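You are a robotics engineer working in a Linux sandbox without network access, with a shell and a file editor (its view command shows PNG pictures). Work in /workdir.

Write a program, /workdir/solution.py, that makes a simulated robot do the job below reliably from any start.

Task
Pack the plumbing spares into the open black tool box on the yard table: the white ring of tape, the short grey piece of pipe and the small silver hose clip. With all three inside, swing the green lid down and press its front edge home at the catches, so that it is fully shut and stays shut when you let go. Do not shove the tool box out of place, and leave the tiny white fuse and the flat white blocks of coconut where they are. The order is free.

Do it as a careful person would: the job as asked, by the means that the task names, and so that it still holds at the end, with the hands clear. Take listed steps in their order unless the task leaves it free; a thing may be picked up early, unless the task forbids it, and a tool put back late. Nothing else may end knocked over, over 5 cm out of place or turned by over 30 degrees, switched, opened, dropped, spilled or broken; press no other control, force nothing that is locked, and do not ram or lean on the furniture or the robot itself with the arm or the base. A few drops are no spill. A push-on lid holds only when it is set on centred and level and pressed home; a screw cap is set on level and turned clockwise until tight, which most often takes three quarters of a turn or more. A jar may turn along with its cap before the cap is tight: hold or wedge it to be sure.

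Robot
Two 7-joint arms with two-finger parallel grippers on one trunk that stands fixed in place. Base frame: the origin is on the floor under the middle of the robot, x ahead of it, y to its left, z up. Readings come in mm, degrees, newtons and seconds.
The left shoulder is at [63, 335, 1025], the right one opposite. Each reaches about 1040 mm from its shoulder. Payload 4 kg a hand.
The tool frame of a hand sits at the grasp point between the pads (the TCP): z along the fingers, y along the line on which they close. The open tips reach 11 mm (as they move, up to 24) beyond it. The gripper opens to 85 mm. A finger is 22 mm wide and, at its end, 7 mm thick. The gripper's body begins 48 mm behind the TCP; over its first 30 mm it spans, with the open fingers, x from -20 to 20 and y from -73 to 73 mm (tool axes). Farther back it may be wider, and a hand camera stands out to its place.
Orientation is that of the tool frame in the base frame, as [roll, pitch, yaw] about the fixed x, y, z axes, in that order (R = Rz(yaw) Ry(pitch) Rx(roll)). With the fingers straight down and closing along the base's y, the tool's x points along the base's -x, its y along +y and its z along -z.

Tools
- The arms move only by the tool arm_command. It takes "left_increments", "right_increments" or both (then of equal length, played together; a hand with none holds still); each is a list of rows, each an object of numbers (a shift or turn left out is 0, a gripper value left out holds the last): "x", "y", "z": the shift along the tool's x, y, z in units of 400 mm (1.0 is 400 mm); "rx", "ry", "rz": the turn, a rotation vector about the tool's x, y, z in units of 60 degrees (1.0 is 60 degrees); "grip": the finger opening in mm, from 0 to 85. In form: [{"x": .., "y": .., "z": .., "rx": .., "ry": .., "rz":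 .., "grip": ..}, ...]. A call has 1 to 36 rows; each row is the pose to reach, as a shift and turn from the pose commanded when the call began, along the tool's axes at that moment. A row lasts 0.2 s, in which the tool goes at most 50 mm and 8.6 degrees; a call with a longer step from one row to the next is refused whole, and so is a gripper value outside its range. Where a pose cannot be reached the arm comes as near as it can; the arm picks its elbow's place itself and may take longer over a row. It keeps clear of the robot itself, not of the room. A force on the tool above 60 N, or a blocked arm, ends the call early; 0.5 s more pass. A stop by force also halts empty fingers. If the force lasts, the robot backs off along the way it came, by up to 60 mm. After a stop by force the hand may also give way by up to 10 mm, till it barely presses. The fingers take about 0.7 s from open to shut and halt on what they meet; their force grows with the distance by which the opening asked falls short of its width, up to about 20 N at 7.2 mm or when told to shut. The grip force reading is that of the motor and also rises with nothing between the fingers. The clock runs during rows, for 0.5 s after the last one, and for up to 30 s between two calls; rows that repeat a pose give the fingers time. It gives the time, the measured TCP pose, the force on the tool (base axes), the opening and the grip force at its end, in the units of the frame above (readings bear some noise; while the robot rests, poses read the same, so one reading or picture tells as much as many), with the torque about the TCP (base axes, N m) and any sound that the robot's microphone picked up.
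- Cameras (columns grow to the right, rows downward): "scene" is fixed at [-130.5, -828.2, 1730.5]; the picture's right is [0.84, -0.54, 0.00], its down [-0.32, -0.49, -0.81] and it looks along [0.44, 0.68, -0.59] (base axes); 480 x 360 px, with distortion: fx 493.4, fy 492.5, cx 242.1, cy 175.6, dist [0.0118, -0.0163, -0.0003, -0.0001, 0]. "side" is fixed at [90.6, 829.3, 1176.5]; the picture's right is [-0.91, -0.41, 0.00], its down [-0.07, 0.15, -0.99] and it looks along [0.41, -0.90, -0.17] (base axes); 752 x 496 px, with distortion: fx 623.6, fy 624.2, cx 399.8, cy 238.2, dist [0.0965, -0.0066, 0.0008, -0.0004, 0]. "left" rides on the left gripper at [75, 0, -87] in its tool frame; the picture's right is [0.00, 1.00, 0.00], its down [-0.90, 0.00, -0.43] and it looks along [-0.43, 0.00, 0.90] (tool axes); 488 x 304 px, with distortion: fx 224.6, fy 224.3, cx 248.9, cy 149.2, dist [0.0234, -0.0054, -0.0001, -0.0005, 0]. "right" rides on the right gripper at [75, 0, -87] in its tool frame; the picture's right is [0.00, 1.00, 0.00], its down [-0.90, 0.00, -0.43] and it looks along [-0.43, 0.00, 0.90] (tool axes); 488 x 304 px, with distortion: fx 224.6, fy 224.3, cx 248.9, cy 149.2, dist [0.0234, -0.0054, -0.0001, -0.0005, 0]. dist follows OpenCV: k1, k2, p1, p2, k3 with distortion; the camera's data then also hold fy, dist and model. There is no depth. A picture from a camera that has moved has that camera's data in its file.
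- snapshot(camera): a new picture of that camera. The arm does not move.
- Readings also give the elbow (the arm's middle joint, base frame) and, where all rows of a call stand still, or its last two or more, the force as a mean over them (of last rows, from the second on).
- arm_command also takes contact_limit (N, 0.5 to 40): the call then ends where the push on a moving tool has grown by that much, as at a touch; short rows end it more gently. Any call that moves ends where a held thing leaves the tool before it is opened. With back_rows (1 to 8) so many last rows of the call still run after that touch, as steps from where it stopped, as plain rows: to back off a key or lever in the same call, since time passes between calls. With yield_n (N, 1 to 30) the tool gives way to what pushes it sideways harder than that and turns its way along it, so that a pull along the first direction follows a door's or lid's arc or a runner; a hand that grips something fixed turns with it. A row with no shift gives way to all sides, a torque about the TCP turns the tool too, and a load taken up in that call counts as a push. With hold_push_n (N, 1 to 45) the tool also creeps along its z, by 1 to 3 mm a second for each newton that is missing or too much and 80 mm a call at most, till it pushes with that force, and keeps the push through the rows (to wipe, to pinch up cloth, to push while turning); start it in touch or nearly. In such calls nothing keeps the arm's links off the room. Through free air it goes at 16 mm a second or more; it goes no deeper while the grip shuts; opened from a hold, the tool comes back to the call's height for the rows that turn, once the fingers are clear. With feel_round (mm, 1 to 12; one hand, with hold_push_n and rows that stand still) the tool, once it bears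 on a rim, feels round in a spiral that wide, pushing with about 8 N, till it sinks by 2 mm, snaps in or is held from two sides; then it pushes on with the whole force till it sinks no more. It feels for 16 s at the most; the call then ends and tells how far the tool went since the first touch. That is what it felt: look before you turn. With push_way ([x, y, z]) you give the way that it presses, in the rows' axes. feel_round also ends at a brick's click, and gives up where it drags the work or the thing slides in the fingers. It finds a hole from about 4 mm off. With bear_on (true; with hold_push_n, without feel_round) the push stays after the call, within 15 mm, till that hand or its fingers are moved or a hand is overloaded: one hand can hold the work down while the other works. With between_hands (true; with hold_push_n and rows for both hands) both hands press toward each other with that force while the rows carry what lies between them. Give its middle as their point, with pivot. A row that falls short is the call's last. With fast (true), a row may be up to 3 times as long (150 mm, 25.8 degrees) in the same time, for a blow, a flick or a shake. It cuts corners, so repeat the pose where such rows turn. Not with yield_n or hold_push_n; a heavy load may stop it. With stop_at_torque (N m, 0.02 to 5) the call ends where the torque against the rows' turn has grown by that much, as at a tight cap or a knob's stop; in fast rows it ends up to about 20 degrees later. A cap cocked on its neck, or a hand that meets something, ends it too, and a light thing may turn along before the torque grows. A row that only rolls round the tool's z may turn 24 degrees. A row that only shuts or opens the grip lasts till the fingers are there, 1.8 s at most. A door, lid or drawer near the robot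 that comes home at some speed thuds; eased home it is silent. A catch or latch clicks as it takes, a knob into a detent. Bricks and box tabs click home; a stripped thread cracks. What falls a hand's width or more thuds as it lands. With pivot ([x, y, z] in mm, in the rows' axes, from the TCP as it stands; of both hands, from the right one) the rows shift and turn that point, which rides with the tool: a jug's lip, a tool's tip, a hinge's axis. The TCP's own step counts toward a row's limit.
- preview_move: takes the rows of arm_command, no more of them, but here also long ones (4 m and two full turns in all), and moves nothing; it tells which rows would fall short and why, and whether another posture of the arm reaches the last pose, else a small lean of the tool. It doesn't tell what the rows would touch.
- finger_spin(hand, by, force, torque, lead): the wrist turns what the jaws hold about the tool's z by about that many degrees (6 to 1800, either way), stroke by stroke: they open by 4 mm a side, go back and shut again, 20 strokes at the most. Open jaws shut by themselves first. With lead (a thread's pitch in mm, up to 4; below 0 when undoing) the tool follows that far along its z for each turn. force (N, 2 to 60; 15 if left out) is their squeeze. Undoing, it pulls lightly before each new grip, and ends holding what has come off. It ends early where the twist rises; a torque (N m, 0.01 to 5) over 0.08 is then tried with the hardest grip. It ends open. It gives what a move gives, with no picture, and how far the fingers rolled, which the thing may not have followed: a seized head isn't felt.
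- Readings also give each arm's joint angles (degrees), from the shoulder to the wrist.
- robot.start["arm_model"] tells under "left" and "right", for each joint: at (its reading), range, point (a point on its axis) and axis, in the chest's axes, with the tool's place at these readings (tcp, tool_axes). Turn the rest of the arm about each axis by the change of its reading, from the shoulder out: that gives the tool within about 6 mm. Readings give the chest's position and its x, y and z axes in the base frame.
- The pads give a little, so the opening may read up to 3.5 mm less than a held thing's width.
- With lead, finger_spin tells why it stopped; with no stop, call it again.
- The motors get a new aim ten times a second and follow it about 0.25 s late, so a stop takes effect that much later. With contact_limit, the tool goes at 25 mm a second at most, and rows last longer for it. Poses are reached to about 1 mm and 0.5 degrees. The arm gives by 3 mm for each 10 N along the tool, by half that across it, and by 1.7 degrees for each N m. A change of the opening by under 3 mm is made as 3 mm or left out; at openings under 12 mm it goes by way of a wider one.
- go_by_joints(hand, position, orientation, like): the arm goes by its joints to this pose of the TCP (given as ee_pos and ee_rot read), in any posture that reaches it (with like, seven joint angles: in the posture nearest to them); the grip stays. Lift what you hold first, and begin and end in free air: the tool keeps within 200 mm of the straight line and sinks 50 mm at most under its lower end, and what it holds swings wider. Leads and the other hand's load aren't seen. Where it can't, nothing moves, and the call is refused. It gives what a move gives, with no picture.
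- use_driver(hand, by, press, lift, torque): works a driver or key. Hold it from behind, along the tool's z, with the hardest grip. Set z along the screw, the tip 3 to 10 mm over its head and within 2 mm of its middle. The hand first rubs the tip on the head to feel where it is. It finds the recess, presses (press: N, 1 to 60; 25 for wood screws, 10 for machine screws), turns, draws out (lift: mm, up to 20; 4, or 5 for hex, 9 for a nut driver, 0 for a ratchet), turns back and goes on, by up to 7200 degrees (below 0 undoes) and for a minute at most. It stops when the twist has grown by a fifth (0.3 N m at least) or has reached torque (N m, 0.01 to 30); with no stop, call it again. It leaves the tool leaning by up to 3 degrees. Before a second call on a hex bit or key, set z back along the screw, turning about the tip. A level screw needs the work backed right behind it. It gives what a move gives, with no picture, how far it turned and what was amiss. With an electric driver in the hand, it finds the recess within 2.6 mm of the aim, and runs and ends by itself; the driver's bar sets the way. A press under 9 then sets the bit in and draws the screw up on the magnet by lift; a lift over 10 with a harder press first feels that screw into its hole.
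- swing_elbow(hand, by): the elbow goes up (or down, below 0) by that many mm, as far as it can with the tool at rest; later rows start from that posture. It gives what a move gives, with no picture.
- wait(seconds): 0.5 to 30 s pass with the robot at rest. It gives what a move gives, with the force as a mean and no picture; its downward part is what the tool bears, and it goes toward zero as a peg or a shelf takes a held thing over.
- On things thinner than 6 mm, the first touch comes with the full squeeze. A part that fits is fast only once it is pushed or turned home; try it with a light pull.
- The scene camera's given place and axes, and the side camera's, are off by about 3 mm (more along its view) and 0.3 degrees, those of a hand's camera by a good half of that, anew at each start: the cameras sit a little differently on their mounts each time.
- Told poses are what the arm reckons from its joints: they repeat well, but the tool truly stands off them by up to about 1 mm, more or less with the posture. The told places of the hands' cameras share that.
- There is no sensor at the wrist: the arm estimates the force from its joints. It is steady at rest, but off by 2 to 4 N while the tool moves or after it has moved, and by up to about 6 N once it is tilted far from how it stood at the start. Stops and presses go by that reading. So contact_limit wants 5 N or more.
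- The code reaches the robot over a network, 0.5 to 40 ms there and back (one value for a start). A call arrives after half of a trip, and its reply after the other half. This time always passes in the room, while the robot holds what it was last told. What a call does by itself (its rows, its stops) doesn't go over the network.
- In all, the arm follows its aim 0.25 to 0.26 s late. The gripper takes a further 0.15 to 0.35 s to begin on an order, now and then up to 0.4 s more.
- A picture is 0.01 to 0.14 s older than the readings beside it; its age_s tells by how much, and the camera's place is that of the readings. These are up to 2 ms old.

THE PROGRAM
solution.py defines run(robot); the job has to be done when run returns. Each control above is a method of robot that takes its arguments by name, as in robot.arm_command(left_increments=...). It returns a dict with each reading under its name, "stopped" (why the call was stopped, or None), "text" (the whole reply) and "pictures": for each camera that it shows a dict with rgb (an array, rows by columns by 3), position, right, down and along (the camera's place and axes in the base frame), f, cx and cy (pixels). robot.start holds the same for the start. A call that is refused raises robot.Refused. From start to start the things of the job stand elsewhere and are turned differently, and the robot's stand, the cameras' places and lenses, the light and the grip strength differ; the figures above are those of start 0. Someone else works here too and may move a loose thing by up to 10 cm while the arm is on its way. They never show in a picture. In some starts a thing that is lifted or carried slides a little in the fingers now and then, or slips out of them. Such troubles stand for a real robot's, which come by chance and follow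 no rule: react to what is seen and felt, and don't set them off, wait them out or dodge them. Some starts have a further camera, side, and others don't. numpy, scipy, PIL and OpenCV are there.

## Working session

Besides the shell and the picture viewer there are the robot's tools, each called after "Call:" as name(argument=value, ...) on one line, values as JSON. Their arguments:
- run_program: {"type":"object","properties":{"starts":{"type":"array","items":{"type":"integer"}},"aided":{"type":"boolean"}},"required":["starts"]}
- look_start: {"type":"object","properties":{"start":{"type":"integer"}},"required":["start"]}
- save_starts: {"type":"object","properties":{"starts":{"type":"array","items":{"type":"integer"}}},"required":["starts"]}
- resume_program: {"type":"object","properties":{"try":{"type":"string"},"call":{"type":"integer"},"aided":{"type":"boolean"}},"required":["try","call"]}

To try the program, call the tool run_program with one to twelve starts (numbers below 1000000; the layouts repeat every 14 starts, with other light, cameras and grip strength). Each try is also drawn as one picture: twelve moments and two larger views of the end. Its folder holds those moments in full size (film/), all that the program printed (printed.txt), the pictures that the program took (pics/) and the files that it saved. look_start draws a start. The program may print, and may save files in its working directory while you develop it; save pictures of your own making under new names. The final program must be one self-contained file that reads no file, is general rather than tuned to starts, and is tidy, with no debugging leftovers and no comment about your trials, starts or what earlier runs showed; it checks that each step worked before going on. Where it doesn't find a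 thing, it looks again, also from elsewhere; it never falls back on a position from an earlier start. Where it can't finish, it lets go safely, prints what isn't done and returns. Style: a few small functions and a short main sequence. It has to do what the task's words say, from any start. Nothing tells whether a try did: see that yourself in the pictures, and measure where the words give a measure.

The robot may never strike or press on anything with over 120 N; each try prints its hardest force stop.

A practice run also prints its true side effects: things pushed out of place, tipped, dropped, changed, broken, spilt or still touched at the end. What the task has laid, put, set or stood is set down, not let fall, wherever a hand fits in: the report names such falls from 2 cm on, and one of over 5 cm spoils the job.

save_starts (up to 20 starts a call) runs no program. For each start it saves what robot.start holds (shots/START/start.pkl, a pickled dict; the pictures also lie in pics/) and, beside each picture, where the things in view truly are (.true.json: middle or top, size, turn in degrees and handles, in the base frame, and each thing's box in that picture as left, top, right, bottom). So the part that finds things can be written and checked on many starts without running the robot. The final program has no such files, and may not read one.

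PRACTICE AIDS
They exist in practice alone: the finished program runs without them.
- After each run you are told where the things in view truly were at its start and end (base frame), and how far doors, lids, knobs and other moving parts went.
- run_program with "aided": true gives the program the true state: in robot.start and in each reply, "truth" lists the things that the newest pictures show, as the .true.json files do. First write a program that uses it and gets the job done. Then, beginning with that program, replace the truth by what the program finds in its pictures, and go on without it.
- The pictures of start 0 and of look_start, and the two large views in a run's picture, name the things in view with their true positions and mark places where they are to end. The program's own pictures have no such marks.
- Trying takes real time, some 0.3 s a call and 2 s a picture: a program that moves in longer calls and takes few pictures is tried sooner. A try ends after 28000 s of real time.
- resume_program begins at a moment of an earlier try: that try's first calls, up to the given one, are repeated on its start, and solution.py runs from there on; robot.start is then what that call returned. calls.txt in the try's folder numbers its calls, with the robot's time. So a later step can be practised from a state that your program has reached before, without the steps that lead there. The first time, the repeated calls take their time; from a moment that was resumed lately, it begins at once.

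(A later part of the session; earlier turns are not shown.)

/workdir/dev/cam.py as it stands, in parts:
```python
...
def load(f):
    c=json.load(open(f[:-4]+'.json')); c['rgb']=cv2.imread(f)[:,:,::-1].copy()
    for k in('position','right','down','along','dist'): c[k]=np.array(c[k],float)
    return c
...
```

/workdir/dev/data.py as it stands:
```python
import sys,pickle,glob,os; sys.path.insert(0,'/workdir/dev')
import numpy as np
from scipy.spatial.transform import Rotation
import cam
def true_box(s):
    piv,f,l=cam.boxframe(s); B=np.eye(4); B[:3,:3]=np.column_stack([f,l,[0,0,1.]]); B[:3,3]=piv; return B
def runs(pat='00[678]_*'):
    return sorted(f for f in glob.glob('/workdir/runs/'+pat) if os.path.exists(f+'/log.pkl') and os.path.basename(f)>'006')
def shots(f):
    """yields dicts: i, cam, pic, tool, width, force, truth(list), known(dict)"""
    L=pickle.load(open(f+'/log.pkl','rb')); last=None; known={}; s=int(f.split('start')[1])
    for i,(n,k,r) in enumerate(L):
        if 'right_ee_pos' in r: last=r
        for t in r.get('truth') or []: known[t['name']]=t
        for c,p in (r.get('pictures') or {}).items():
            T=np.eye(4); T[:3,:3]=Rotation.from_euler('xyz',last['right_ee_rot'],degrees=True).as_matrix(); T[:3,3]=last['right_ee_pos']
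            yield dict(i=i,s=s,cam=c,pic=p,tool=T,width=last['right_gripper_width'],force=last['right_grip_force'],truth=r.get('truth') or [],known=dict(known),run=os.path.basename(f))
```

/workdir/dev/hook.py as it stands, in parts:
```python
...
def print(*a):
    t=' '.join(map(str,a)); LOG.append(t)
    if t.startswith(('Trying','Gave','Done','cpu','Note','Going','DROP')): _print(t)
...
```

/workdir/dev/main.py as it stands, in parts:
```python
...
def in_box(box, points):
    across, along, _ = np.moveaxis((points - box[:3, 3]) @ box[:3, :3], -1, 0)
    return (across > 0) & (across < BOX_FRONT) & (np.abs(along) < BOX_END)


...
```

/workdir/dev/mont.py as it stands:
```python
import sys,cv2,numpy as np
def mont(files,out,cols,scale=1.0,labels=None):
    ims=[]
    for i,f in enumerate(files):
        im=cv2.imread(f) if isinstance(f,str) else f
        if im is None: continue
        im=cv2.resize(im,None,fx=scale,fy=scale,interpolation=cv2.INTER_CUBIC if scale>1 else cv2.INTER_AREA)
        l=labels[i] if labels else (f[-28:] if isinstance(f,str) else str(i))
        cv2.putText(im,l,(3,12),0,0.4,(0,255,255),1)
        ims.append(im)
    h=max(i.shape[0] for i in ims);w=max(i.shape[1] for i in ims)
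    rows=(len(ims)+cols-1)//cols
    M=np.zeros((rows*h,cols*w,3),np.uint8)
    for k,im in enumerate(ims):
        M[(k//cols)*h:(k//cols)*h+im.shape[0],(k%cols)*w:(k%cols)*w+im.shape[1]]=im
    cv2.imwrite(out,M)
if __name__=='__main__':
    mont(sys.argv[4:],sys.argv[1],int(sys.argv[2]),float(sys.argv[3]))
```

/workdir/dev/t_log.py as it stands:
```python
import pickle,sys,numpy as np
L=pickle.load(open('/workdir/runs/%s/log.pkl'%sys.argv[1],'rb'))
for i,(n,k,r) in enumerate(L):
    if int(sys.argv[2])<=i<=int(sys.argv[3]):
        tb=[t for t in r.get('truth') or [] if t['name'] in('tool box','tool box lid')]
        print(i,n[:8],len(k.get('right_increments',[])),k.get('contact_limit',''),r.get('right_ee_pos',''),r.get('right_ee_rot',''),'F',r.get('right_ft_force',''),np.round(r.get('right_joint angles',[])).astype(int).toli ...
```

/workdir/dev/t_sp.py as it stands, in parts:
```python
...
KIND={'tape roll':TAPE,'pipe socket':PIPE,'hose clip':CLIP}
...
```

Call:
run_program(starts=[88,92,73,75,76,81], aided=true)

```text
start 88: the program ran to its end; ended at 580 s after 254 calls; force stops 0; side effects: tape roll was dropped, not set down; hose clip was dropped, not set down; picture: runs/024_start88/film.png
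truly, at the start (base frame, mm): tape roll middle [351.0, 28.0, 726.0], turned -178.0 degrees; tool box middle [679.0, 131.0, 781.0], turned 113.0 degrees; pipe socket middle [448.0, 96.0, 735.0], turned -19.0 degrees; hose clip middle [463.0, 5.0, 724.0], turned 18.0 degrees; tool box lid middle [519.0, 62.0, 937.0], turned to 105.0 degrees (shut 0.0, open 105.0); grating roller middle [605.0, 500.0, 905.0], turned to 0.0 degrees (shut 0.0, open 360.0); coconut piece middle [358.0, 250.0, 728.0], turned -167.0 degrees; coconut piece middle [438.0, 250.0, 728.0], turned -173.0 degrees; cartridge fuse middle [328.0, 350.0, 725.0], turned 180.0 degrees
truly, at the end (base frame, mm): tape roll middle [715.0, 68.0, 730.0], turned -35.0 degrees; tool box middle [677.0, 125.0, 781.0], turned 112.0 degrees; pipe socket middle [688.0, 100.0, 737.0], turned -146.0 degrees; hose clip middle [620.0, 254.0, 736.0], turned -125.0 degrees; tool box lid middle [678.0, 126.0, 887.0], turned to -0.0 degrees (shut 0.0, open 105.0); coconut bowl middle [588.0, 500.0, 768.0], turned 180.0 degrees; coconut piece middle [438.0, 250.0, 728.0], turned -173.0 degrees; coconut piece middle [438.0, 180.0, 728.0], turned -164.0 degrees
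truly, parts that move: tool box lid turns from 0 (shut) to 105 (open) degrees: 105 at the start, -0 to 105 on the way, -0 at the end; grating roller turns from 0 (shut) to 360 (open) degrees: 0 at the start, 0 to 0 on the way, 0 at the end; grater switch turns from 0 (shut) to 50 (open) degrees: -0 at the start, -0 to -0 on the way, -0 at the end
DROP tape [ 458.7  -17.2 1057. ]
Trying again: the arm was stopped on its way: the held thing left the tool.
DROP pipe [420.6  19.9 841. ]
Trying again: the hose clip did not get down into the box.
Trying again: the hose clip is no longer under the fingers.
DROP hose clip [ 576.6   35.8 1101.8]
Trying again: the arm was stopped on its way: the held thing left the tool.
Trying again: the hose clip lies where the fingers cannot get at it.
Trying again: the hose clip lies where the fingers cannot get at it.
Trying again: the hose clip lies where the fingers cannot get at it.
Trying again: the hose clip lies where the fingers cannot get at it.
Note: the hose clip fell into the box and could not be picked up again.
Done: all three spares are in the box, and its lid is latched.
cpu 207 s, robot 580 s

start 92: the program ran to its end; ended at 595 s after 259 calls; force stops 0; side effects: tape roll was dropped, not set down; hose clip was let fall 3 cm into its place; picture: runs/024_start92/film.png
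truly, at the start (base frame, mm): tape roll middle [408.0, -61.0, 726.0], turned 47.0 degrees; tool box middle [794.0, 5.0, 781.0], turned 100.0 degrees; pipe socket middle [594.0, -130.0, 735.0], turned 152.0 degrees; hose clip middle [412.0, -164.0, 724.0], turned 92.0 degrees; tool box lid middle [622.0, -25.0, 937.0], turned to 105.0 degrees (shut 0.0, open 105.0)
truly, at the end (base frame, mm): tape roll middle [867.0, -22.0, 730.0], turned -16.0 degrees; tool box middle [794.0, 4.0, 781.0], turned 99.0 degrees; pipe socket middle [808.0, -69.0, 737.0], turned 17.0 degrees; hose clip middle [836.0, 1.0, 733.0], turned -14.0 degrees; tool box lid middle [795.0, 4.0, 887.0], turned to -0.0 degrees (shut 0.0, open 105.0); coconut piece middle [561.0, 150.0, 728.0], turned -173.0 degrees; coconut piece middle [561.0, 80.0, 728.0], turned -164.0 degrees; coconut bowl middle [638.0, 400.0, 768.0], turned 180.0 degrees
truly, parts that move: tool box lid turns from 0 (shut) to 105 (open) degrees: 105 at the start, -0 to 105 on the way, -0 at the end
DROP tape [ 734.9  -70.  1070. ]
Trying again: the arm was stopped on its way: the held thing left the tool.
Trying again: the tape lies where the fingers cannot get at it.
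Trying again: the tape lies where the fingers cannot get at it.
Trying again: the tape lies where the fingers cannot get at it.
Trying again: the tape lies where the fingers cannot get at it.
Note: the tape fell into the box and could not be picked up again.
Trying again: the pipe is no longer under the fingers.
DROP pipe [ 410.8 -179.6  840.9]
Trying again: the hose clip did not get down into the box.
DROP hose clip [ 405.4 -173.8  840.7]
Trying again: the hose clip did not get down into the box.
Done: all three spares are in the box, and its lid is latched.
cpu 216 s, robot 595 s

start 73: the program ran to its end; ended at 524 s after 221 calls; force stops 0; side effects: pipe socket was dropped, not set down; picture: runs/024_start73/film.png
truly, at the start (base frame, mm): tape roll middle [504.0, -54.0, 726.0], turned -162.0 degrees; tool box middle [746.0, 71.0, 781.0], turned 83.0 degrees; pipe socket middle [448.0, 34.0, 735.0], turned 4.0 degrees; hose clip middle [560.0, 72.0, 724.0], turned 129.0 degrees; tool box lid middle [573.0, 91.0, 937.0], turned to 105.0 degrees (shut 0.0, open 105.0); grating roller middle [605.0, 400.0, 905.0], turned to 0.0 degrees (shut 0.0, open 360.0); coconut piece middle [400.0, 216.0, 728.0], turned -167.0 degrees; coconut piece middle [480.0, 216.0, 728.0], turned -173.0 degrees; coconut piece middle [400.0, 146.0, 728.0], turned 167.0 degrees; cartridge fuse middle [370.0, 316.0, 725.0], turned 180.0 degrees
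truly, at the end (base frame, mm): tape roll middle [661.0, -44.0, 730.0], turned 175.0 degrees; tool box middle [746.0, 67.0, 781.0], turned 83.0 degrees; pipe socket middle [796.0, 14.0, 737.0], turned 27.0 degrees; hose clip middle [723.0, -32.0, 728.0], turned 37.0 degrees; tool box lid middle [747.0, 67.0, 887.0], turned to -0.0 degrees (shut 0.0, open 105.0); grating roller middle [605.0, 400.0, 905.0], turned to 0.0 degrees (shut 0.0, open 360.0); coconut bowl middle [588.0, 400.0, 768.0], turned 180.0 degrees
truly, parts that move: tool box lid turns from 0 (shut) to 105 (open) degrees: 105 at the start, -0 to 105 on the way, -0 at the end; grating roller turns from 0 (shut) to 360 (open) degrees: 0 at the start, 0 to 0 on the way, 0 at the end; grater switch turns from 0 (shut) to 50 (open) degrees: -0 at the start, -0 to -0 on the way, -0 at the end
DROP tape [ 646.4    7.  1107.4]
Trying again: the arm was stopped on its way: the held thing left the tool.
Trying again: the tape lies where the fingers cannot get at it.
Trying again: the tape lies where the fingers cannot get at it.
Trying again: the tape lies where the fingers cannot get at it.
Trying again: the tape lies where the fingers cannot get at it.
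Note: the tape fell into the box and could not be picked up again.
DROP pipe [ 632.6  -18.8 1090.7]
Trying again: the arm was stopped on its way: the held thing left the tool.
DROP hose clip [ 465.3    7.8 1017.8]
Trying again: the arm was stopped on its way: the held thing left the tool.
Done: all three spares are in the box, and its lid is latched.
cpu 186 s, robot 524 s

start 75: the program ran to its end; ended at 427 s after 222 calls; force stops 0; side effects: hose clip was dropped, not set down; hose clip was let fall 16 cm into its place; picture: runs/024_start75/film.png
truly, at the start (base frame, mm): tape roll middle [299.0, -130.0, 726.0], turned -167.0 degrees; tool box middle [647.0, 17.0, 781.0], turned 74.0 degrees; pipe socket middle [427.0, -67.0, 735.0], turned 177.0 degrees; hose clip middle [426.0, 3.0, 724.0], turned 91.0 degrees; tool box lid middle [479.0, 65.0, 937.0], turned to 105.0 degrees (shut 0.0, open 105.0); coconut piece middle [312.0, 130.0, 728.0], turned 167.0 degrees; coconut piece middle [392.0, 130.0, 728.0], turned -164.0 degrees; coconut piece middle [312.0, 200.0, 728.0], turned -167.0 degrees; coconut piece middle [392.0, 200.0, 728.0], turned -173.0 degrees
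truly, at the end (base frame, mm): tape roll middle [695.0, 25.0, 730.0], turned -163.0 degrees; tool box middle [647.0, 15.0, 781.0], turned 74.0 degrees; pipe socket middle [669.0, -42.0, 737.0], turned 66.0 degrees; hose clip middle [636.0, -6.0, 728.0], turned -29.0 degrees; tool box lid middle [648.0, 15.0, 887.0], turned to -0.0 degrees (shut 0.0, open 105.0)
truly, parts that move: tool box lid turns from 0 (shut) to 105 (open) degrees: 105 at the start, -0 to 105 on the way, -0 at the end
DROP tape [382.8 -46.  841.7]
Trying again: the pipe did not get down into the box.
DROP pipe [631.3 -30.5 926.3]
Trying again: the arm was stopped on its way: the held thing left the tool.
DROP hose clip [633.3  26.2 926.5]
Trying again: the arm was stopped on its way: the held thing left the tool.
Done: all three spares are in the box, and its lid is latched.
cpu 89 s, robot 427 s

start 76: the program ran to its end; ended at 389 s after 221 calls; force stops 0; side effects: none; picture: runs/024_start76/film.png
truly, at the start (base frame, mm): tape roll middle [387.0, 59.0, 726.0], turned -70.0 degrees; tool box middle [645.0, 132.0, 781.0], turned -93.0 degrees; pipe socket middle [363.0, 141.0, 735.0], turned 86.0 degrees; hose clip middle [455.0, 90.0, 724.0], turned -151.0 degrees; tool box lid middle [819.0, 121.0, 937.0], turned to 105.0 degrees (shut 0.0, open 105.0); grating roller middle [605.0, 500.0, 905.0], turned to 0.0 degrees (shut 0.0, open 360.0)
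truly, at the end (base frame, mm): tape roll middle [605.0, 108.0, 730.0], turned -118.0 degrees; tool box middle [645.0, 131.0, 781.0], turned -93.0 degrees; pipe socket middle [671.0, 92.0, 737.0], turned 119.0 degrees; hose clip middle [685.0, 18.0, 728.0], turned 166.0 degrees; tool box lid middle [644.0, 132.0, 887.0], turned to -0.0 degrees (shut 0.0, open 105.0); grating roller middle [605.0, 500.0, 905.0], turned to 0.0 degrees (shut 0.0, open 360.0); coconut piece middle [480.0, 280.0, 728.0], turned -173.0 degrees; coconut piece middle [480.0, 210.0, 728.0], turned -164.0 degrees; coconut piece middle [400.0, 280.0, 728.0], turned -167.0 degrees; coconut piece middle [400.0, 210.0, 728.0], turned 167.0 degrees; cartridge fuse middle [370.0, 380.0, 725.0], turned 180.0 degrees; coconut bowl middle [588.0, 500.0, 768.0], turned 180.0 degrees
truly, parts that move: tool box lid turns from 0 (shut) to 105 (open) degrees: 105 at the start, -0 to 105 on the way, -0 at the end; grating roller turns from 0 (shut) to 360 (open) degrees: 0 at the start, 0 to 0 on the way, 0 at the end; grater switch turns from 0 (shut) to 50 (open) degrees: -0 at the start, -0 to -0 on the way, -0 at the end
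DROP tape [537.4  60.6 903.8]
Trying again: the arm was stopped on its way: the held thing left the tool.
DROP pipe [633.   66.2 925.6]
Trying again: the arm was stopped on its way: the held thing left the tool.
DROP hose clip [487.6  91.5 863.3]
Trying again: the arm was stopped on its way: the held thing left the tool.
Done: all three spares are in the box, and its lid is latched.
cpu 76 s, robot 389 s

start 81: the program ran to its end; ended at 448 s after 233 calls; force stops 0; side effects: none; picture: runs/024_start81/film.png
truly, at the start (base frame, mm): tape roll middle [438.0, -82.0, 726.0], turned 175.0 degrees; tool box middle [637.0, 64.0, 781.0], turned -103.0 degrees; pipe socket middle [374.0, -36.0, 735.0], turned 102.0 degrees; hose clip middle [383.0, 16.0, 724.0], turned -137.0 degrees; tool box lid middle [807.0, 25.0, 937.0], turned to 105.0 degrees (shut 0.0, open 105.0); coconut piece middle [339.0, 130.0, 728.0], turned 167.0 degrees; coconut piece middle [339.0, 200.0, 728.0], turned -167.0 degrees; coconut piece middle [419.0, 130.0, 728.0], turned -164.0 degrees; coconut piece middle [419.0, 200.0, 728.0], turned -173.0 degrees
truly, at the end (base frame, mm): tape roll middle [607.0, 78.0, 730.0], turned 148.0 degrees; tool box middle [637.0, 63.0, 781.0], turned -103.0 degrees; pipe socket middle [625.0, 16.0, 737.0], turned 160.0 degrees; hose clip middle [684.0, 53.0, 728.0], turned 150.0 degrees; tool box lid middle [636.0, 64.0, 887.0], turned to -0.0 degrees (shut 0.0, open 105.0); coconut piece middle [419.0, 200.0, 728.0], turned -173.0 degrees; coconut piece middle [419.0, 130.0, 728.0], turned -164.0 degrees; coconut piece middle [339.0, 200.0, 728.0], turned -167.0 degrees; coconut piece middle [339.0, 130.0, 728.0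], turned 167.0 degrees; coconut bowl middle [588.0, 450.0, 768.0], turned 180.0 degrees; cartridge fuse middle [309.0, 300.0, 725.0], turned 180.0 degrees
truly, parts that move: tool box lid turns from 0 (shut) to 105 (open) degrees: 105 at the start, -0 to 105 on the way, -0 at the end; grater switch turns from 0 (shut) to 50 (open) degrees: -0 at the start, -0 to -0 on the way, -0 at the end
DROP tape [563.8  19.  909.6]
Trying again: the arm was stopped on its way: the held thing left the tool.
DROP pipe [509.9  16.8 890.8]
Trying again: the arm was stopped on its way: the held thing left the tool.
DROP hose clip [544.6  34.8 896.1]
Trying again: the arm was stopped on its way: the held thing left the tool.
Done: all three spares are in the box, and its lid is latched.
cpu 82 s, robot 448 s
```

```bash
cd /workdir/dev && grep -A22 "DROP hose" ../runs/024_start75/dev.txt | cut -c1-160; echo; grep -A22 "DROP hose" ../runs/024_start92/dev.txt | cut -c1-160 | head -20; OMP_NUM_THREADS=1 python - <<'E'
import pickle
for f in ('024_start75','024_start92'):
  L=pickle.load(open('/workdir/runs/%s/log.pkl'%f,'rb')); last=None; out=[]
  for i,(n,k,r) in enumerate(L):
    for t in r.get('truth') or []:
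        if t['name']=='hose clip' and (last is None or t['centre']!=last): last=t['centre']; out.append((i,n[:3],[int(c) for c in t['centre']],t['tilt'],r.get('right_gripper_width')))
  print(*out[-22:],sep='\n')
E
```

```text
DROP hose clip [633.3  26.2 926.5]
Trying again: the arm was stopped on its way: the held thing left the tool.
[156]   see t 0.94 (696,28) e1 | pL 0.74 (674,-41) e4 | h 0.85 (641,55) e3
[166]   see t 0.76 (695,26) e1 | pL 0.53 (670,-40) e1 | h 0.81 (639,54) e2
[168]   low h 0.66 (641,54) e2
[172] picked w 21.6 z 719.4 tilt 2
[191]   see t 0.93 (695,28) e1 | pL 0.69 (669,-40) e2 | h 0.85 (633,-2) e1
[191] refit [ 0.8  1.4 -0.6  0.7]
[197] refit [-0.6  3.  -0.6 -0.2]
  [200] 389s arm_c [643.0, -243.0, 894.4] F [2.1, 0.7, 1.9] w 76.1  {'heard': 'click'}
    plan cost 5.2 3s n1
  lid match 105 0.43 -0.0 [33.2 44.6 -0.6  1.5]
  lid match 2 1.48 -0.0 [-0.3  1.2 -0.6 -0.3]
[214] pressed 14 True click
[221] pressed 14 True click
Done: all three spares are in the box, and its lid is latched.
cpu 89 s, robot 427 s

DROP hose clip [ 405.4 -173.8  840.7]
[183] picked w 0.0 z 719.7 tilt 4
    plan cost 7.5 9s n8
Trying again: the hose clip did not get down into the box.
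[190]   see h 0.86 (405,-180) e1
[196]   see h 0.85 (404,-181) e3
[198]   low h 0.84 (404,-181) e3
[202] picked w 21.6 z 719.7 tilt 4
    plan cost 6.7 8s n8
[217]   see t 0.88 (869,-22) e3 | pL 0.82 (811,-69) e3
[222]   see t 0.83 (873,-19) e6 | pL 0.84 (811,-68) e2
[227]   see t 0.86 (870,-23) e5 | pL 0.81 (811,-72) e5 | h 0.71 (839,4) e5
[227] refit [ 3.2 -3.8 -0.3 -1.2]
   REFUSED go_by_joints it found no way there; nothing moved {'position': [661.0, -295.0, 993.0], 'orientation': [48.0, -71.0, -134.0], 'like': [-35.0, 88.0, -4
[233] refit [ 4.2 -3.7 -0.3 -1.7]
  [236] 552s arm_c [890.7, -248.2, 894.6] F [-0.1, 2.2, -1.5] w 76.0  {'heard': 'click'}
    plan cost 6.4 2s n1
  lid match 105 0.51 -0.0 [  3.2 -29.   -0.3  -0.3]
  lid match 2 1.47 -0.0 [-0.8 -2.  -0.3  0. ]
[250] pressed 14 True click
(0, 'sta', [426, 3, 724], 0, 85.2)
(78, 'arm', [426, 3, 725], 0, 46.3)
(79, 'arm', [426, 3, 724], 0, 46.3)
(142, 'arm', [426, 2, 725], 0, 28.3)
(143, 'arm', [359, -2, 819], 0, 28.3)
(144, 'go_', [371, -9, 981], 8, 28.3)
(145, 'go_', [403, 8, 1058], 19, 28.3)
(146, 'go_', [565, -42, 1087], 18, 28.3)
(147, 'go_', [636, 29, 904], 4, 28.3)
(148, 'arm', [643, 51, 728], 0, 53.3)
(171, 'arm', [644, 53, 729], 0, 21.6)
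(172, 'arm', [637, 57, 824], 0, 21.6)
(173, 'go_', [634, 47, 845], 1, 21.6)
(174, 'go_', [630, 36, 865], 3, 21.6)
(175, 'go_', [624, 25, 885], 4, 21.6)
(176, 'go_', [619, 14, 906], 6, 21.6)
(177, 'arm', [635, -2, 755], 6, 21.6)
(178, 'arm', [636, -5, 730], 5, 21.6)
(179, 'arm', [636, -5, 731], 5, 21.6)
(180, 'arm', [636, -5, 728], 0, 38.9)
(200, 'arm', [636, -6, 728], 0, 76.1)
(0, 'sta', [412, -164, 724], 0, 85.2)
(154, 'arm', [411, -164, 725], 0, 21.6)
(155, 'arm', [411, -172, 820], 0, 21.6)
(156, 'arm', [406, -178, 724], 0, 46.8)
(180, 'arm', [404, -178, 725], 1, 21.6)
(181, 'arm', [406, -169, 819], 1, 21.6)
(182, 'arm', [405, -175, 724], 0, 46.8)
(201, 'arm', [404, -174, 725], 0, 21.6)
(202, 'arm', [403, -187, 819], 0, 21.6)
(203, 'go_', [547, -36, 1043], 25, 21.6)
(204, 'go_', [731, -31, 1087], 37, 21.6)
(205, 'go_', [762, -55, 1025], 31, 21.6)
(206, 'go_', [797, -78, 913], 32, 21.6)
(207, 'arm', [804, -53, 764], 32, 21.6)
(208, 'arm', [804, -52, 763], 32, 21.6)
(209, 'arm', [803, -53, 763], 33, 21.6)
(210, 'arm', [837, 2, 734], 27, 38.8)
(235, 'arm', [836, 1, 733], 26, 76.8)
```

```bash
cd /workdir && ls runs/024_start75; cat runs/024_start75/printed.txt | head -12; cat dev/summ.py | head -20
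```

```text
calls.txt
dev.txt
film
film.png
log.pkl
pics
printed.txt
solution.py
DROP tape [382.8 -46.  841.7]
Trying again: the pipe did not get down into the box.
DROP pipe [631.3 -30.5 926.3]
Trying again: the arm was stopped on its way: the held thing left the tool.
DROP hose clip [633.3  26.2 926.5]
Trying again: the arm was stopped on its way: the held thing left the tool.
Done: all three spares are in the box, and its lid is latched.
cpu 89 s, robot 427 s
import json,glob,pickle,sys
for s in map(int,sys.argv[1:]):
    d=pickle.load(open(f'shots/{s}/start.pkl','rb'))
    T={}
    for f in glob.glob(f'shots/{s}/pics/*.true.json'):
        for t in json.load(open(f))['things']:
            T[(t['name'],tuple(t['centre']))]=t
    print('==',s,list(d['pictures']),d['left_ee_pos'],d['right_ee_pos'],d['chest position'])
    for k in sorted(T):
        t=T[k]
        print('   ',t['name'],t['centre'],t.get('size',''),t.get('yaw',''),t.get('tilt',''),t.get('pivot',''),t.get('now',''),t.get('axis',''),t.get('handles',''))
```

```bash
cd /workdir/dev && cat > t_falls.py <<'E'
from t_sp import *
import pickle
for f in sum((runs(p) for p in sys.argv[1:]),[]):
    L=pickle.load(open(f+'/log.pkl','rb')); box=true_box(int(f.split('start')[1])%14)
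    for name in KIND:
        tr=[(i,np.array(t['centre']),r.get('time'),n,k) for i,(n,k,r) in enumerate(L) for t in r.get('truth') or [] if t['name']==name]
        for j,(a,b) in enumerate(zip(tr,tr[1:])):
            fell=a[1][2]-b[1][2]
            if fell>18 and b[1][2]<760 and not (b[3]=='arm_command' and 'x' in b[4]['right_increments'][0] and 'left the tool' not in str(L[b[0]][2].get('stopped'))):
                rest=next((c for c in tr[j+1:] if c[3]=='snapshot'),b)
                later=max(c[1][2] for c in tr[j+1:])
                print(f[-11:],name[:4],'%-4s'%('inj' if b[3]=='arm_command' and b[4]['right_increments'][0].keys()=={'grip'} else 'real'),'fall %3.0f'%fell,'landed','box ' if in_box(box,rest[1][None])[0] else 'tab ',rest[1][:2],'later z %.0f'%later,'final dist %.0f'%np.linalg.norm(tr[-1][1]-rest[1]))
E
OMP_NUM_THREADS=1 python t_falls.py '024*' '022*' '006_start8' '008_start16'
```

```text
024_start73 tape inj  fall 347 landed box  [662. -41.] later z 743 final dist 3
024_start73 pipe inj  fall 343 landed box  [813.  12.] later z 914 final dist 17
024_start73 hose inj  fall 272 landed tab  [368. 108.] later z 1089 final dist 382
024_start75 pipe inj  fall  97 landed tab  [413. -37.] later z 1101 final dist 256
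024_start75 pipe inj  fall 174 landed box  [653. -31.] later z 913 final dist 19
024_start75 hose inj  fall 176 landed box  [643.  51.] later z 906 final dist 57
024_start76 tape inj  fall 159 landed box  [586.  57.] later z 909 final dist 54
024_start76 pipe inj  fall 180 landed box  [661.  19.] later z 914 final dist 74
024_start76 hose inj  fall 119 landed tab  [487.  93.] later z 907 final dist 212
024_start81 tape inj  fall 163 landed box  [559.  26.] later z 907 final dist 71
024_start81 pipe inj  fall 147 landed tab  [413.  48.] later z 914 final dist 214
024_start81 hose inj  fall 145 landed box  [578.  21.] later z 904 final dist 111
024_start88 tape inj  fall 311 landed tab  [540.  36.] later z 1098 final dist 178
024_start88 hose inj  fall  96 landed tab  [416.  15.] later z 1079 final dist 314
024_start88 hose inj  fall 335 landed box  [619. 258.] later z 744 final dist 4
024_start92 tape inj  fall 325 landed box  [866. -20.] later z 730 final dist 2
024_start92 hose inj  fall  96 landed tab  [ 406. -178.] later z 1087 final dist 466
024_start92 hose inj  fall  95 landed tab  [ 405. -175.] later z 1087 final dist 466
024_start92 hose inj  fall  29 landed box  [837.   2.] later z 734 final dist 2
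022_start64 tape inj  fall  19 landed box  [813. -50.] later z 730 final dist 3
022_start74 tape real fall  95 landed tab  [408.  13.] later z 1116 final dist 314
022_start78 pipe real fall 279 landed tab  [531. -57.] later z 1102 final dist 319
/006_start8 tape inj  fall  34 landed box  [782.  -5.] later z 730 final dist 1
/006_start8 hose real fall 164 landed box  [860.  29.] later z 736 final dist 1
008_start16 hose real fall 330 landed box  [729. -19.] later z 904 final dist 22
```

```bash
cd /workdir && printf 'def run(robot):\n    robot.wait(seconds=2)\n' > solution.py; cd dev; OMP_NUM_THREADS=1 python - <<'E'
import pickle
for f in ('006_start8','008_start16'):
    L=pickle.load(open('/workdir/runs/%s/log.pkl'%f,'rb'))
    print(f,len(L),[(i,r['right_ee_pos']) for i,(n,k,r) in enumerate(L) if 'left the tool' in str(r.get('stopped'))])
E
tail -1 ../runs/006_start8/calls.txt; tail -1 ../runs/008_start16/calls.txt
```

```text
006_start8 134 [(89, [852.5, -90.5, 809.6])]
008_start16 151 [(58, [589.5, 108.7, 1026.0])]
133 200.6 s snapshot
150 257.5 s snapshot
```

Call:
resume_program(try="006_start8", call=92)

```text
start 8: the program ran to its end; ended at 138 s after 1 calls; force stops 0; side effects: hose clip was dropped, not set down; hose clip was let fall 7 cm into its place; picture: runs/025_start8/film.png
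truly, at the start (base frame, mm): tape roll middle [408.0, -61.0, 726.0], turned 47.0 degrees; tool box middle [794.0, 5.0, 781.0], turned 100.0 degrees; pipe socket middle [594.0, -130.0, 735.0], turned 152.0 degrees; hose clip middle [412.0, -164.0, 724.0], turned 92.0 degrees; tool box lid middle [622.0, -25.0, 937.0], turned to 105.0 degrees (shut 0.0, open 105.0)
truly, at the end (base frame, mm): tape roll middle [782.0, -5.0, 730.0], turned -5.0 degrees; tool box middle [794.0, 5.0, 781.0], turned 100.0 degrees; pipe socket middle [818.0, -27.0, 739.0], turned 146.0 degrees; hose clip middle [861.0, 28.0, 736.0], turned -61.0 degrees; tool box lid middle [622.0, -25.0, 937.0], turned to 105.0 degrees (shut 0.0, open 105.0); coconut piece middle [561.0, 80.0, 728.0], turned -164.0 degrees; coconut piece middle [561.0, 150.0, 728.0], turned -173.0 degrees; coconut piece middle [481.0, 80.0, 728.0], turned 167.0 degrees
truly, parts that move: tool box lid turns from 0 (shut) to 105 (open) degrees: 105 at the start, 105 to 105 on the way, 105 at the end
```

Call:
resume_program(try="008_start16", call=60)

```text
start 16: the program ran to its end; ended at 92 s after 1 calls; force stops 0; side effects: none; picture: runs/026_start16/film.png
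truly, at the start (base frame, mm): tape roll middle [352.0, -26.0, 726.0], turned -103.0 degrees; tool box middle [658.0, 102.0, 781.0], turned 92.0 degrees; pipe socket middle [487.0, -21.0, 735.0], turned -169.0 degrees; hose clip middle [477.0, 83.0, 724.0], turned 69.0 degrees; tool box lid middle [484.0, 96.0, 937.0], turned to 105.0 degrees (shut 0.0, open 105.0); grating roller middle [555.0, 500.0, 905.0], turned to 0.0 degrees (shut 0.0, open 360.0); coconut piece middle [430.0, 209.0, 728.0], turned -164.0 degrees; coconut piece middle [350.0, 209.0, 728.0], turned 167.0 degrees; coconut piece middle [430.0, 279.0, 728.0], turned -173.0 degrees; coconut piece middle [350.0, 279.0, 728.0], turned -167.0 degrees
truly, at the end (base frame, mm): tape roll middle [649.0, -24.0, 730.0], turned -163.0 degrees; tool box middle [658.0, 102.0, 781.0], turned 92.0 degrees; pipe socket middle [487.0, -21.0, 735.0], turned -169.0 degrees; hose clip middle [674.0, -50.0, 728.0], turned -34.0 degrees; tool box lid middle [484.0, 96.0, 937.0], turned to 105.0 degrees (shut 0.0, open 105.0); coconut piece middle [430.0, 209.0, 728.0], turned -164.0 degrees; coconut piece middle [430.0, 279.0, 728.0], turned -173.0 degrees; coconut piece middle [350.0, 209.0, 728.0], turned 167.0 degrees; grating roller middle [555.0, 500.0, 905.0], turned to 0.0 degrees (shut 0.0, open 360.0); coconut piece middle [350.0, 279.0, 728.0], turned -167.0 degrees
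truly, parts that move: tool box lid turns from 0 (shut) to 105 (open) degrees: 105 at the start, 105 to 105 on the way, 105 at the end; grating roller turns from 0 (shut) to 360 (open) degrees: 0 at the start, 0 to 0 on the way, 0 at the end
```

Call:
resume_program(try="008_start16", call=150)

```text
start 16: the program ran to its end; ended at 255 s after 1 calls; force stops 0; side effects: none; picture: runs/027_start16/film.png
truly, at the start (base frame, mm): tape roll middle [352.0, -26.0, 726.0], turned -103.0 degrees; tool box middle [658.0, 102.0, 781.0], turned 92.0 degrees; pipe socket middle [487.0, -21.0, 735.0], turned -169.0 degrees; hose clip middle [477.0, 83.0, 724.0], turned 69.0 degrees; tool box lid middle [484.0, 96.0, 937.0], turned to 105.0 degrees (shut 0.0, open 105.0); grating roller middle [555.0, 500.0, 905.0], turned to 0.0 degrees (shut 0.0, open 360.0); coconut piece middle [430.0, 209.0, 728.0], turned -164.0 degrees; coconut piece middle [350.0, 209.0, 728.0], turned 167.0 degrees; coconut piece middle [430.0, 279.0, 728.0], turned -173.0 degrees; coconut piece middle [350.0, 279.0, 728.0], turned -167.0 degrees
truly, at the end (base frame, mm): tool box middle [658.0, 101.0, 781.0], turned 92.0 degrees; pipe socket middle [684.0, 106.0, 739.0], turned -90.0 degrees; hose clip middle [720.0, -11.0, 728.0], turned -17.0 degrees; tool box lid middle [659.0, 101.0, 887.0], turned to -0.0 degrees (shut 0.0, open 105.0); coconut piece middle [430.0, 209.0, 728.0], turned -164.0 degrees; coconut piece middle [430.0, 279.0, 728.0], turned -173.0 degrees; coconut bowl middle [538.0, 500.0, 768.0], turned 180.0 degrees
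truly, parts that move: tool box lid turns from 0 (shut) to 105 (open) degrees: 105 at the start, -0 to 105 on the way, -0 at the end; grating roller turns from 0 (shut) to 360 (open) degrees: 0 at the start, 0 to 0 on the way, 0 at the end
```

```bash
cd /workdir; grep -n -B2 -A12 "DROP pipe" runs/024_start75/dev.txt | cut -c1-120; cd dev;  OMP_NUM_THREADS=1 python - <<'E'
import pickle
L=pickle.load(open('/workdir/runs/024_start75/log.pkl','rb')); last=None; out=[]
for i,(n,k,r) in enumerate(L):
    for t in r.get('truth') or []:
        if t['name']=='pipe socket' and (last is None or t['centre']!=last): last=t['centre']; out.append((i,n[:3],[int(c) for c in t['centre']],t['tilt'],r.get('right_gripper_width')))
print(*out[-18:],sep='\n')
E
```

```text
20-[81] picked w 25.9 z 719.4 tilt 17
21-  [86] 168s arm_c [631.3, -30.5, 926.4] F [0.4, -0.8, 1.0] w 50.9  {'heard': 'thud'}
22:DROP pipe [631.3 -30.5 926.3]
23-Trying again: the arm was stopped on its way: the held thing left the tool.
24-[94]   see t 0.94 (684,30) e2 | pL 0.78 (655,-31) e2 | h 0.44 (580,-303) e340
25-[100]   see t 0.88 (683,30) e1 | pL 0.75 (653,-29) e2
26-[102]   low pL 0.73 (652,-29) e2
27-[106] picked w 25.9 z 719.4 tilt 3
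28-[121]   see t 0.94 (684,31) e2 | pL 0.79 (672,-40) e2 | h 0.43 (625,-313) e370
29-[126]   see h 0.45 (429,5) e6
30-[132]   see h 0.52 (426,1) e1
31-[137]   see h 0.58 (428,1) e2
32-[139]   low h 0.59 (427,2) e2
33-[143] picked w 28.3 z 719.4 tilt 21
34-  [148] 281s arm_c [633.2, 26.2, 926.5] F [0.4, -0.3, 0.9] w 53.3  {'heard': 'thud'}
(80, 'arm', [412, -37, 733], 90, 25.9)
(81, 'arm', [384, -46, 830], 90, 25.9)
(82, 'go_', [377, -4, 948], 106, 25.9)
(83, 'go_', [374, 7, 1056], 112, 25.9)
(84, 'go_', [619, -12, 1101], 101, 25.9)
(85, 'go_', [635, -30, 911], 92, 25.9)
(86, 'arm', [653, -31, 737], 90, 50.9)
(105, 'arm', [653, -30, 737], 89, 25.9)
(106, 'arm', [645, -26, 832], 90, 25.9)
(107, 'go_', [646, -28, 855], 91, 25.9)
(108, 'go_', [646, -30, 875], 92, 25.9)
(109, 'go_', [644, -33, 894], 93, 25.9)
(110, 'go_', [643, -36, 913], 94, 25.9)
(111, 'arm', [665, -40, 764], 95, 25.9)
(112, 'arm', [669, -41, 738], 94, 25.9)
(113, 'arm', [669, -42, 739], 94, 25.9)
(114, 'arm', [670, -41, 737], 90, 45.6)
(200, 'arm', [669, -42, 737], 90, 76.1)
```

Call:
resume_program(try="024_start75", call=90)

```text
start 75: the program ran to its end; ended at 177 s after 1 calls; force stops 0; side effects: none; picture: runs/028_start75/film.png
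truly, at the start (base frame, mm): tape roll middle [299.0, -130.0, 726.0], turned -167.0 degrees; tool box middle [647.0, 17.0, 781.0], turned 74.0 degrees; pipe socket middle [427.0, -67.0, 735.0], turned 177.0 degrees; hose clip middle [426.0, 3.0, 724.0], turned 91.0 degrees; tool box lid middle [479.0, 65.0, 937.0], turned to 105.0 degrees (shut 0.0, open 105.0); coconut piece middle [312.0, 130.0, 728.0], turned 167.0 degrees; coconut piece middle [392.0, 130.0, 728.0], turned -164.0 degrees; coconut piece middle [312.0, 200.0, 728.0], turned -167.0 degrees; coconut piece middle [392.0, 200.0, 728.0], turned -173.0 degrees
truly, at the end (base frame, mm): tape roll middle [683.0, 29.0, 730.0], turned -169.0 degrees; tool box middle [647.0, 17.0, 781.0], turned 74.0 degrees; pipe socket middle [653.0, -31.0, 737.0], turned 68.0 degrees; hose clip middle [426.0, 3.0, 724.0], turned 91.0 degrees; tool box lid middle [479.0, 65.0, 937.0], turned to 105.0 degrees (shut 0.0, open 105.0); coconut piece middle [392.0, 130.0, 728.0], turned -164.0 degrees; coconut piece middle [392.0, 200.0, 728.0], turned -173.0 degrees; coconut piece middle [312.0, 130.0, 728.0], turned 167.0 degrees
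truly, parts that move: tool box lid turns from 0 (shut) to 105 (open) degrees: 105 at the start, 105 to 105 on the way, 105 at the end
```

Call:
resume_program(try="024_start75", call=121)

```text
start 75: the program ran to its end; ended at 225 s after 1 calls; force stops 0; side effects: none; picture: runs/029_start75/film.png
truly, at the start (base frame, mm): tape roll middle [299.0, -130.0, 726.0], turned -167.0 degrees; tool box middle [647.0, 17.0, 781.0], turned 74.0 degrees; pipe socket middle [427.0, -67.0, 735.0], turned 177.0 degrees; hose clip middle [426.0, 3.0, 724.0], turned 91.0 degrees; tool box lid middle [479.0, 65.0, 937.0], turned to 105.0 degrees (shut 0.0, open 105.0); coconut piece middle [312.0, 130.0, 728.0], turned 167.0 degrees; coconut piece middle [392.0, 130.0, 728.0], turned -164.0 degrees; coconut piece middle [312.0, 200.0, 728.0], turned -167.0 degrees; coconut piece middle [392.0, 200.0, 728.0], turned -173.0 degrees
truly, at the end (base frame, mm): tape roll middle [683.0, 29.0, 730.0], turned -169.0 degrees; tool box middle [647.0, 17.0, 781.0], turned 74.0 degrees; pipe socket middle [670.0, -41.0, 737.0], turned 66.0 degrees; hose clip middle [426.0, 3.0, 724.0], turned 91.0 degrees; tool box lid middle [479.0, 65.0, 937.0], turned to 105.0 degrees (shut 0.0, open 105.0); coconut piece middle [392.0, 130.0, 728.0], turned -164.0 degrees; coconut piece middle [392.0, 200.0, 728.0], turned -173.0 degrees
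truly, parts that move: tool box lid turns from 0 (shut) to 105 (open) degrees: 105 at the start, 105 to 105 on the way, 105 at the end
```

```bash
cd /workdir; sed -n '/DROP pipe/,/\[217\]/p' runs/024_start92/dev.txt | cut -c1-140; grep -B12 "DROP pipe" runs/024_start92/dev.txt | cut -c1-140; cd dev; OMP_NUM_THREADS=1 python t_log.py 024_start92 206 211 | cut -c1-150;  OMP_NUM_THREADS=1 python - <<'E'
import pickle
L=pickle.load(open('/workdir/runs/024_start92/log.pkl','rb'))
for i in (206,207,208,209,210): print(i,[(t['name'][:4],t['centre']) for t in L[i][2]['truth'] if t['name'][:4] in('tape','pipe','hose')])
E
```

```text
DROP pipe [ 410.8 -179.6  840.9]
[157] picked w 0.0 z 719.7 tilt 4
    plan cost 9.5 8s n8
Trying again: the hose clip did not get down into the box.
[164]   see p 0.64 (407,-182) e418
[169]   see h 0.83 (405,-185) e4
[175]   see h 0.67 (403,-186) e6
[177]   low h 0.64 (403,-185) e4
  [182] 417s arm_c [405.4, -173.8, 840.7] F [1.4, -0.8, -0.1] w 46.8  {'heard': 'thud'}
DROP hose clip [ 405.4 -173.8  840.7]
[183] picked w 0.0 z 719.7 tilt 4
    plan cost 7.5 9s n8
Trying again: the hose clip did not get down into the box.
[190]   see h 0.86 (405,-180) e1
[196]   see h 0.85 (404,-181) e3
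[198]   low h 0.84 (404,-181) e3
[202] picked w 21.6 z 719.7 tilt 4
    plan cost 6.7 8s n8
[217]   see t 0.88 (869,-22) e3 | pL 0.82 (811,-69) e3
Trying again: the pipe is no longer under the fingers.
[110]   see p 0.85 (663,-143) e4
    plan cost 8.0 7s n6
[116]   see p 0.81 (666,-143) e6
[118]   low p 0.69 (670,-141) e9
[122] picked w 27.5 z 719.7 tilt 37
    plan cost 8.6 8s n8
[138]   see t 0.88 (867,-22) e3 | pL 0.80 (811,-67) e3
[143]   see h 0.85 (412,-170) e2
[149]   see h 0.83 (411,-171) e4
[151]   low h 0.80 (411,-171) e4
  [156] 359s arm_c [410.8, -179.6, 840.9] F [1.1, -0.7, 0.4] w 46.8  {'heard': 'thud'}
DROP pipe [ 410.8 -179.6  840.9]
206 go_by_jo 0  [792.7, -96.5, 927.4] [-171.4, -35.9, 64.6] F [-0.5, -1.8, -0.5] [-5, 74, -62, 26, 25, 77, 53] None [([794.0, 5.0, 781.0], 100.0)]
207 arm_comm 12  [798.9, -71.3, 778.3] [-172.2, -35.9, 65.1] F [0.5, -0.4, -0.7] [-5, 84, -59, 32, 26, 62, 57] None [([794.0, 5.0, 781.0], 100.0)]
208 arm_comm 20 6 [799.5, -70.5, 777.1] [-172.5, -36.2, 65.2] F [2.0, -1.1, 0.7] [-5, 84, -58, 32, 25, 61, 57] stopped in row 4 (right hand): the forc
209 arm_comm 1  [798.8, -70.9, 777.2] [-171.9, -36.1, 65.3] F [3.1, -1.1, 0.4] [-5, 84, -59, 31, 25, 63, 58] None [([794.0, 5.0, 781.0], 100.0)]
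210 arm_comm 1  [798.6, -71.3, 778.0] [-171.9, -36.1, 65.3] F [1.7, -1.2, -0.2] [-5, 84, -59, 31, 25, 63, 58] None [([794.0, 5.0, 781.0], 100.0)]
211 arm_comm 11  [793.0, -96.5, 927.0] [-171.4, -35.8, 64.6] F [0.4, -1.2, -0.2] [-5, 73, -58, 25, 22, 76, 54] None [([794.0, 5.0, 781.0], 100.0)]
206 [('tape', [866.0, -20.0, 730.0]), ('pipe', [809.0, -66.0, 737.0]), ('hose', [797.0, -78.0, 913.0])]
207 [('tape', [866.0, -20.0, 730.0]), ('pipe', [809.0, -66.0, 737.0]), ('hose', [804.0, -53.0, 764.0])]
208 [('tape', [866.0, -20.0, 730.0]), ('pipe', [809.0, -66.0, 737.0]), ('hose', [804.0, -52.0, 763.0])]
209 [('tape', [866.0, -20.0, 730.0]), ('pipe', [809.0, -66.0, 737.0]), ('hose', [803.0, -53.0, 763.0])]
210 [('tape', [867.0, -20.0, 730.0]), ('pipe', [809.0, -67.0, 737.0]), ('hose', [837.0, 2.0, 734.0])]
```

```bash
cd /workdir; ls; ls src dev; wc -l src/*.py; cat dev/build.sh
```

```text
dev
pics
runs
shots
solution.py
src
start0
view
dev:
__pycache__
aided1.py
aided2.py
build.sh
cal_box.py
cam.py
crops.py
data.py
drag1.py
drop1.py
ed.py
held.py
hook.py
inject
kin0.py
lib0.py
main.py
main_old.py
mont.py
ov.py
ov2.py
plat.py
rec.py
room.py
summ.py
t_all.py
t_bear.py
t_box.py
t_box2.py
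t_box3.py
t_crop.py
t_drag.py
t_edge.py
t_falls.py
t_feat.py
t_feat2.py
t_feat3.py
t_feat4.py
t_feat5.py
t_fork.py
t_fork2.py
t_fork3.py
t_fuse.py
t_gap.py
t_haz.py
t_log.py
t_ly.py
t_near.py
t_one.py
t_ortho.py
t_ovl.py
t_plan.py
t_rest.py
t_route.py
t_see.py
t_see2.py
t_slips.py
t_sp.py
t_sp2.py
t_swing.py
wall.py

src:
1_geometry.py
2_models.py
3_planning.py
4_vision.py
5_spares.py
6_driver.py
7_job.py
   81 src/1_geometry.py
  126 src/2_models.py
  205 src/3_planning.py
   91 src/4_vision.py
  197 src/5_spares.py
   92 src/6_driver.py
  301 src/7_job.py
 1093 total
#!/bin/bash
cd /workdir; cat src/*.py > dev/main.py
if [ "$1" = dev ]; then cat dev/main.py dev/hook.py > solution.py; fi
if [ "$1" = final ]; then cp dev/main.py solution.py; fi
```

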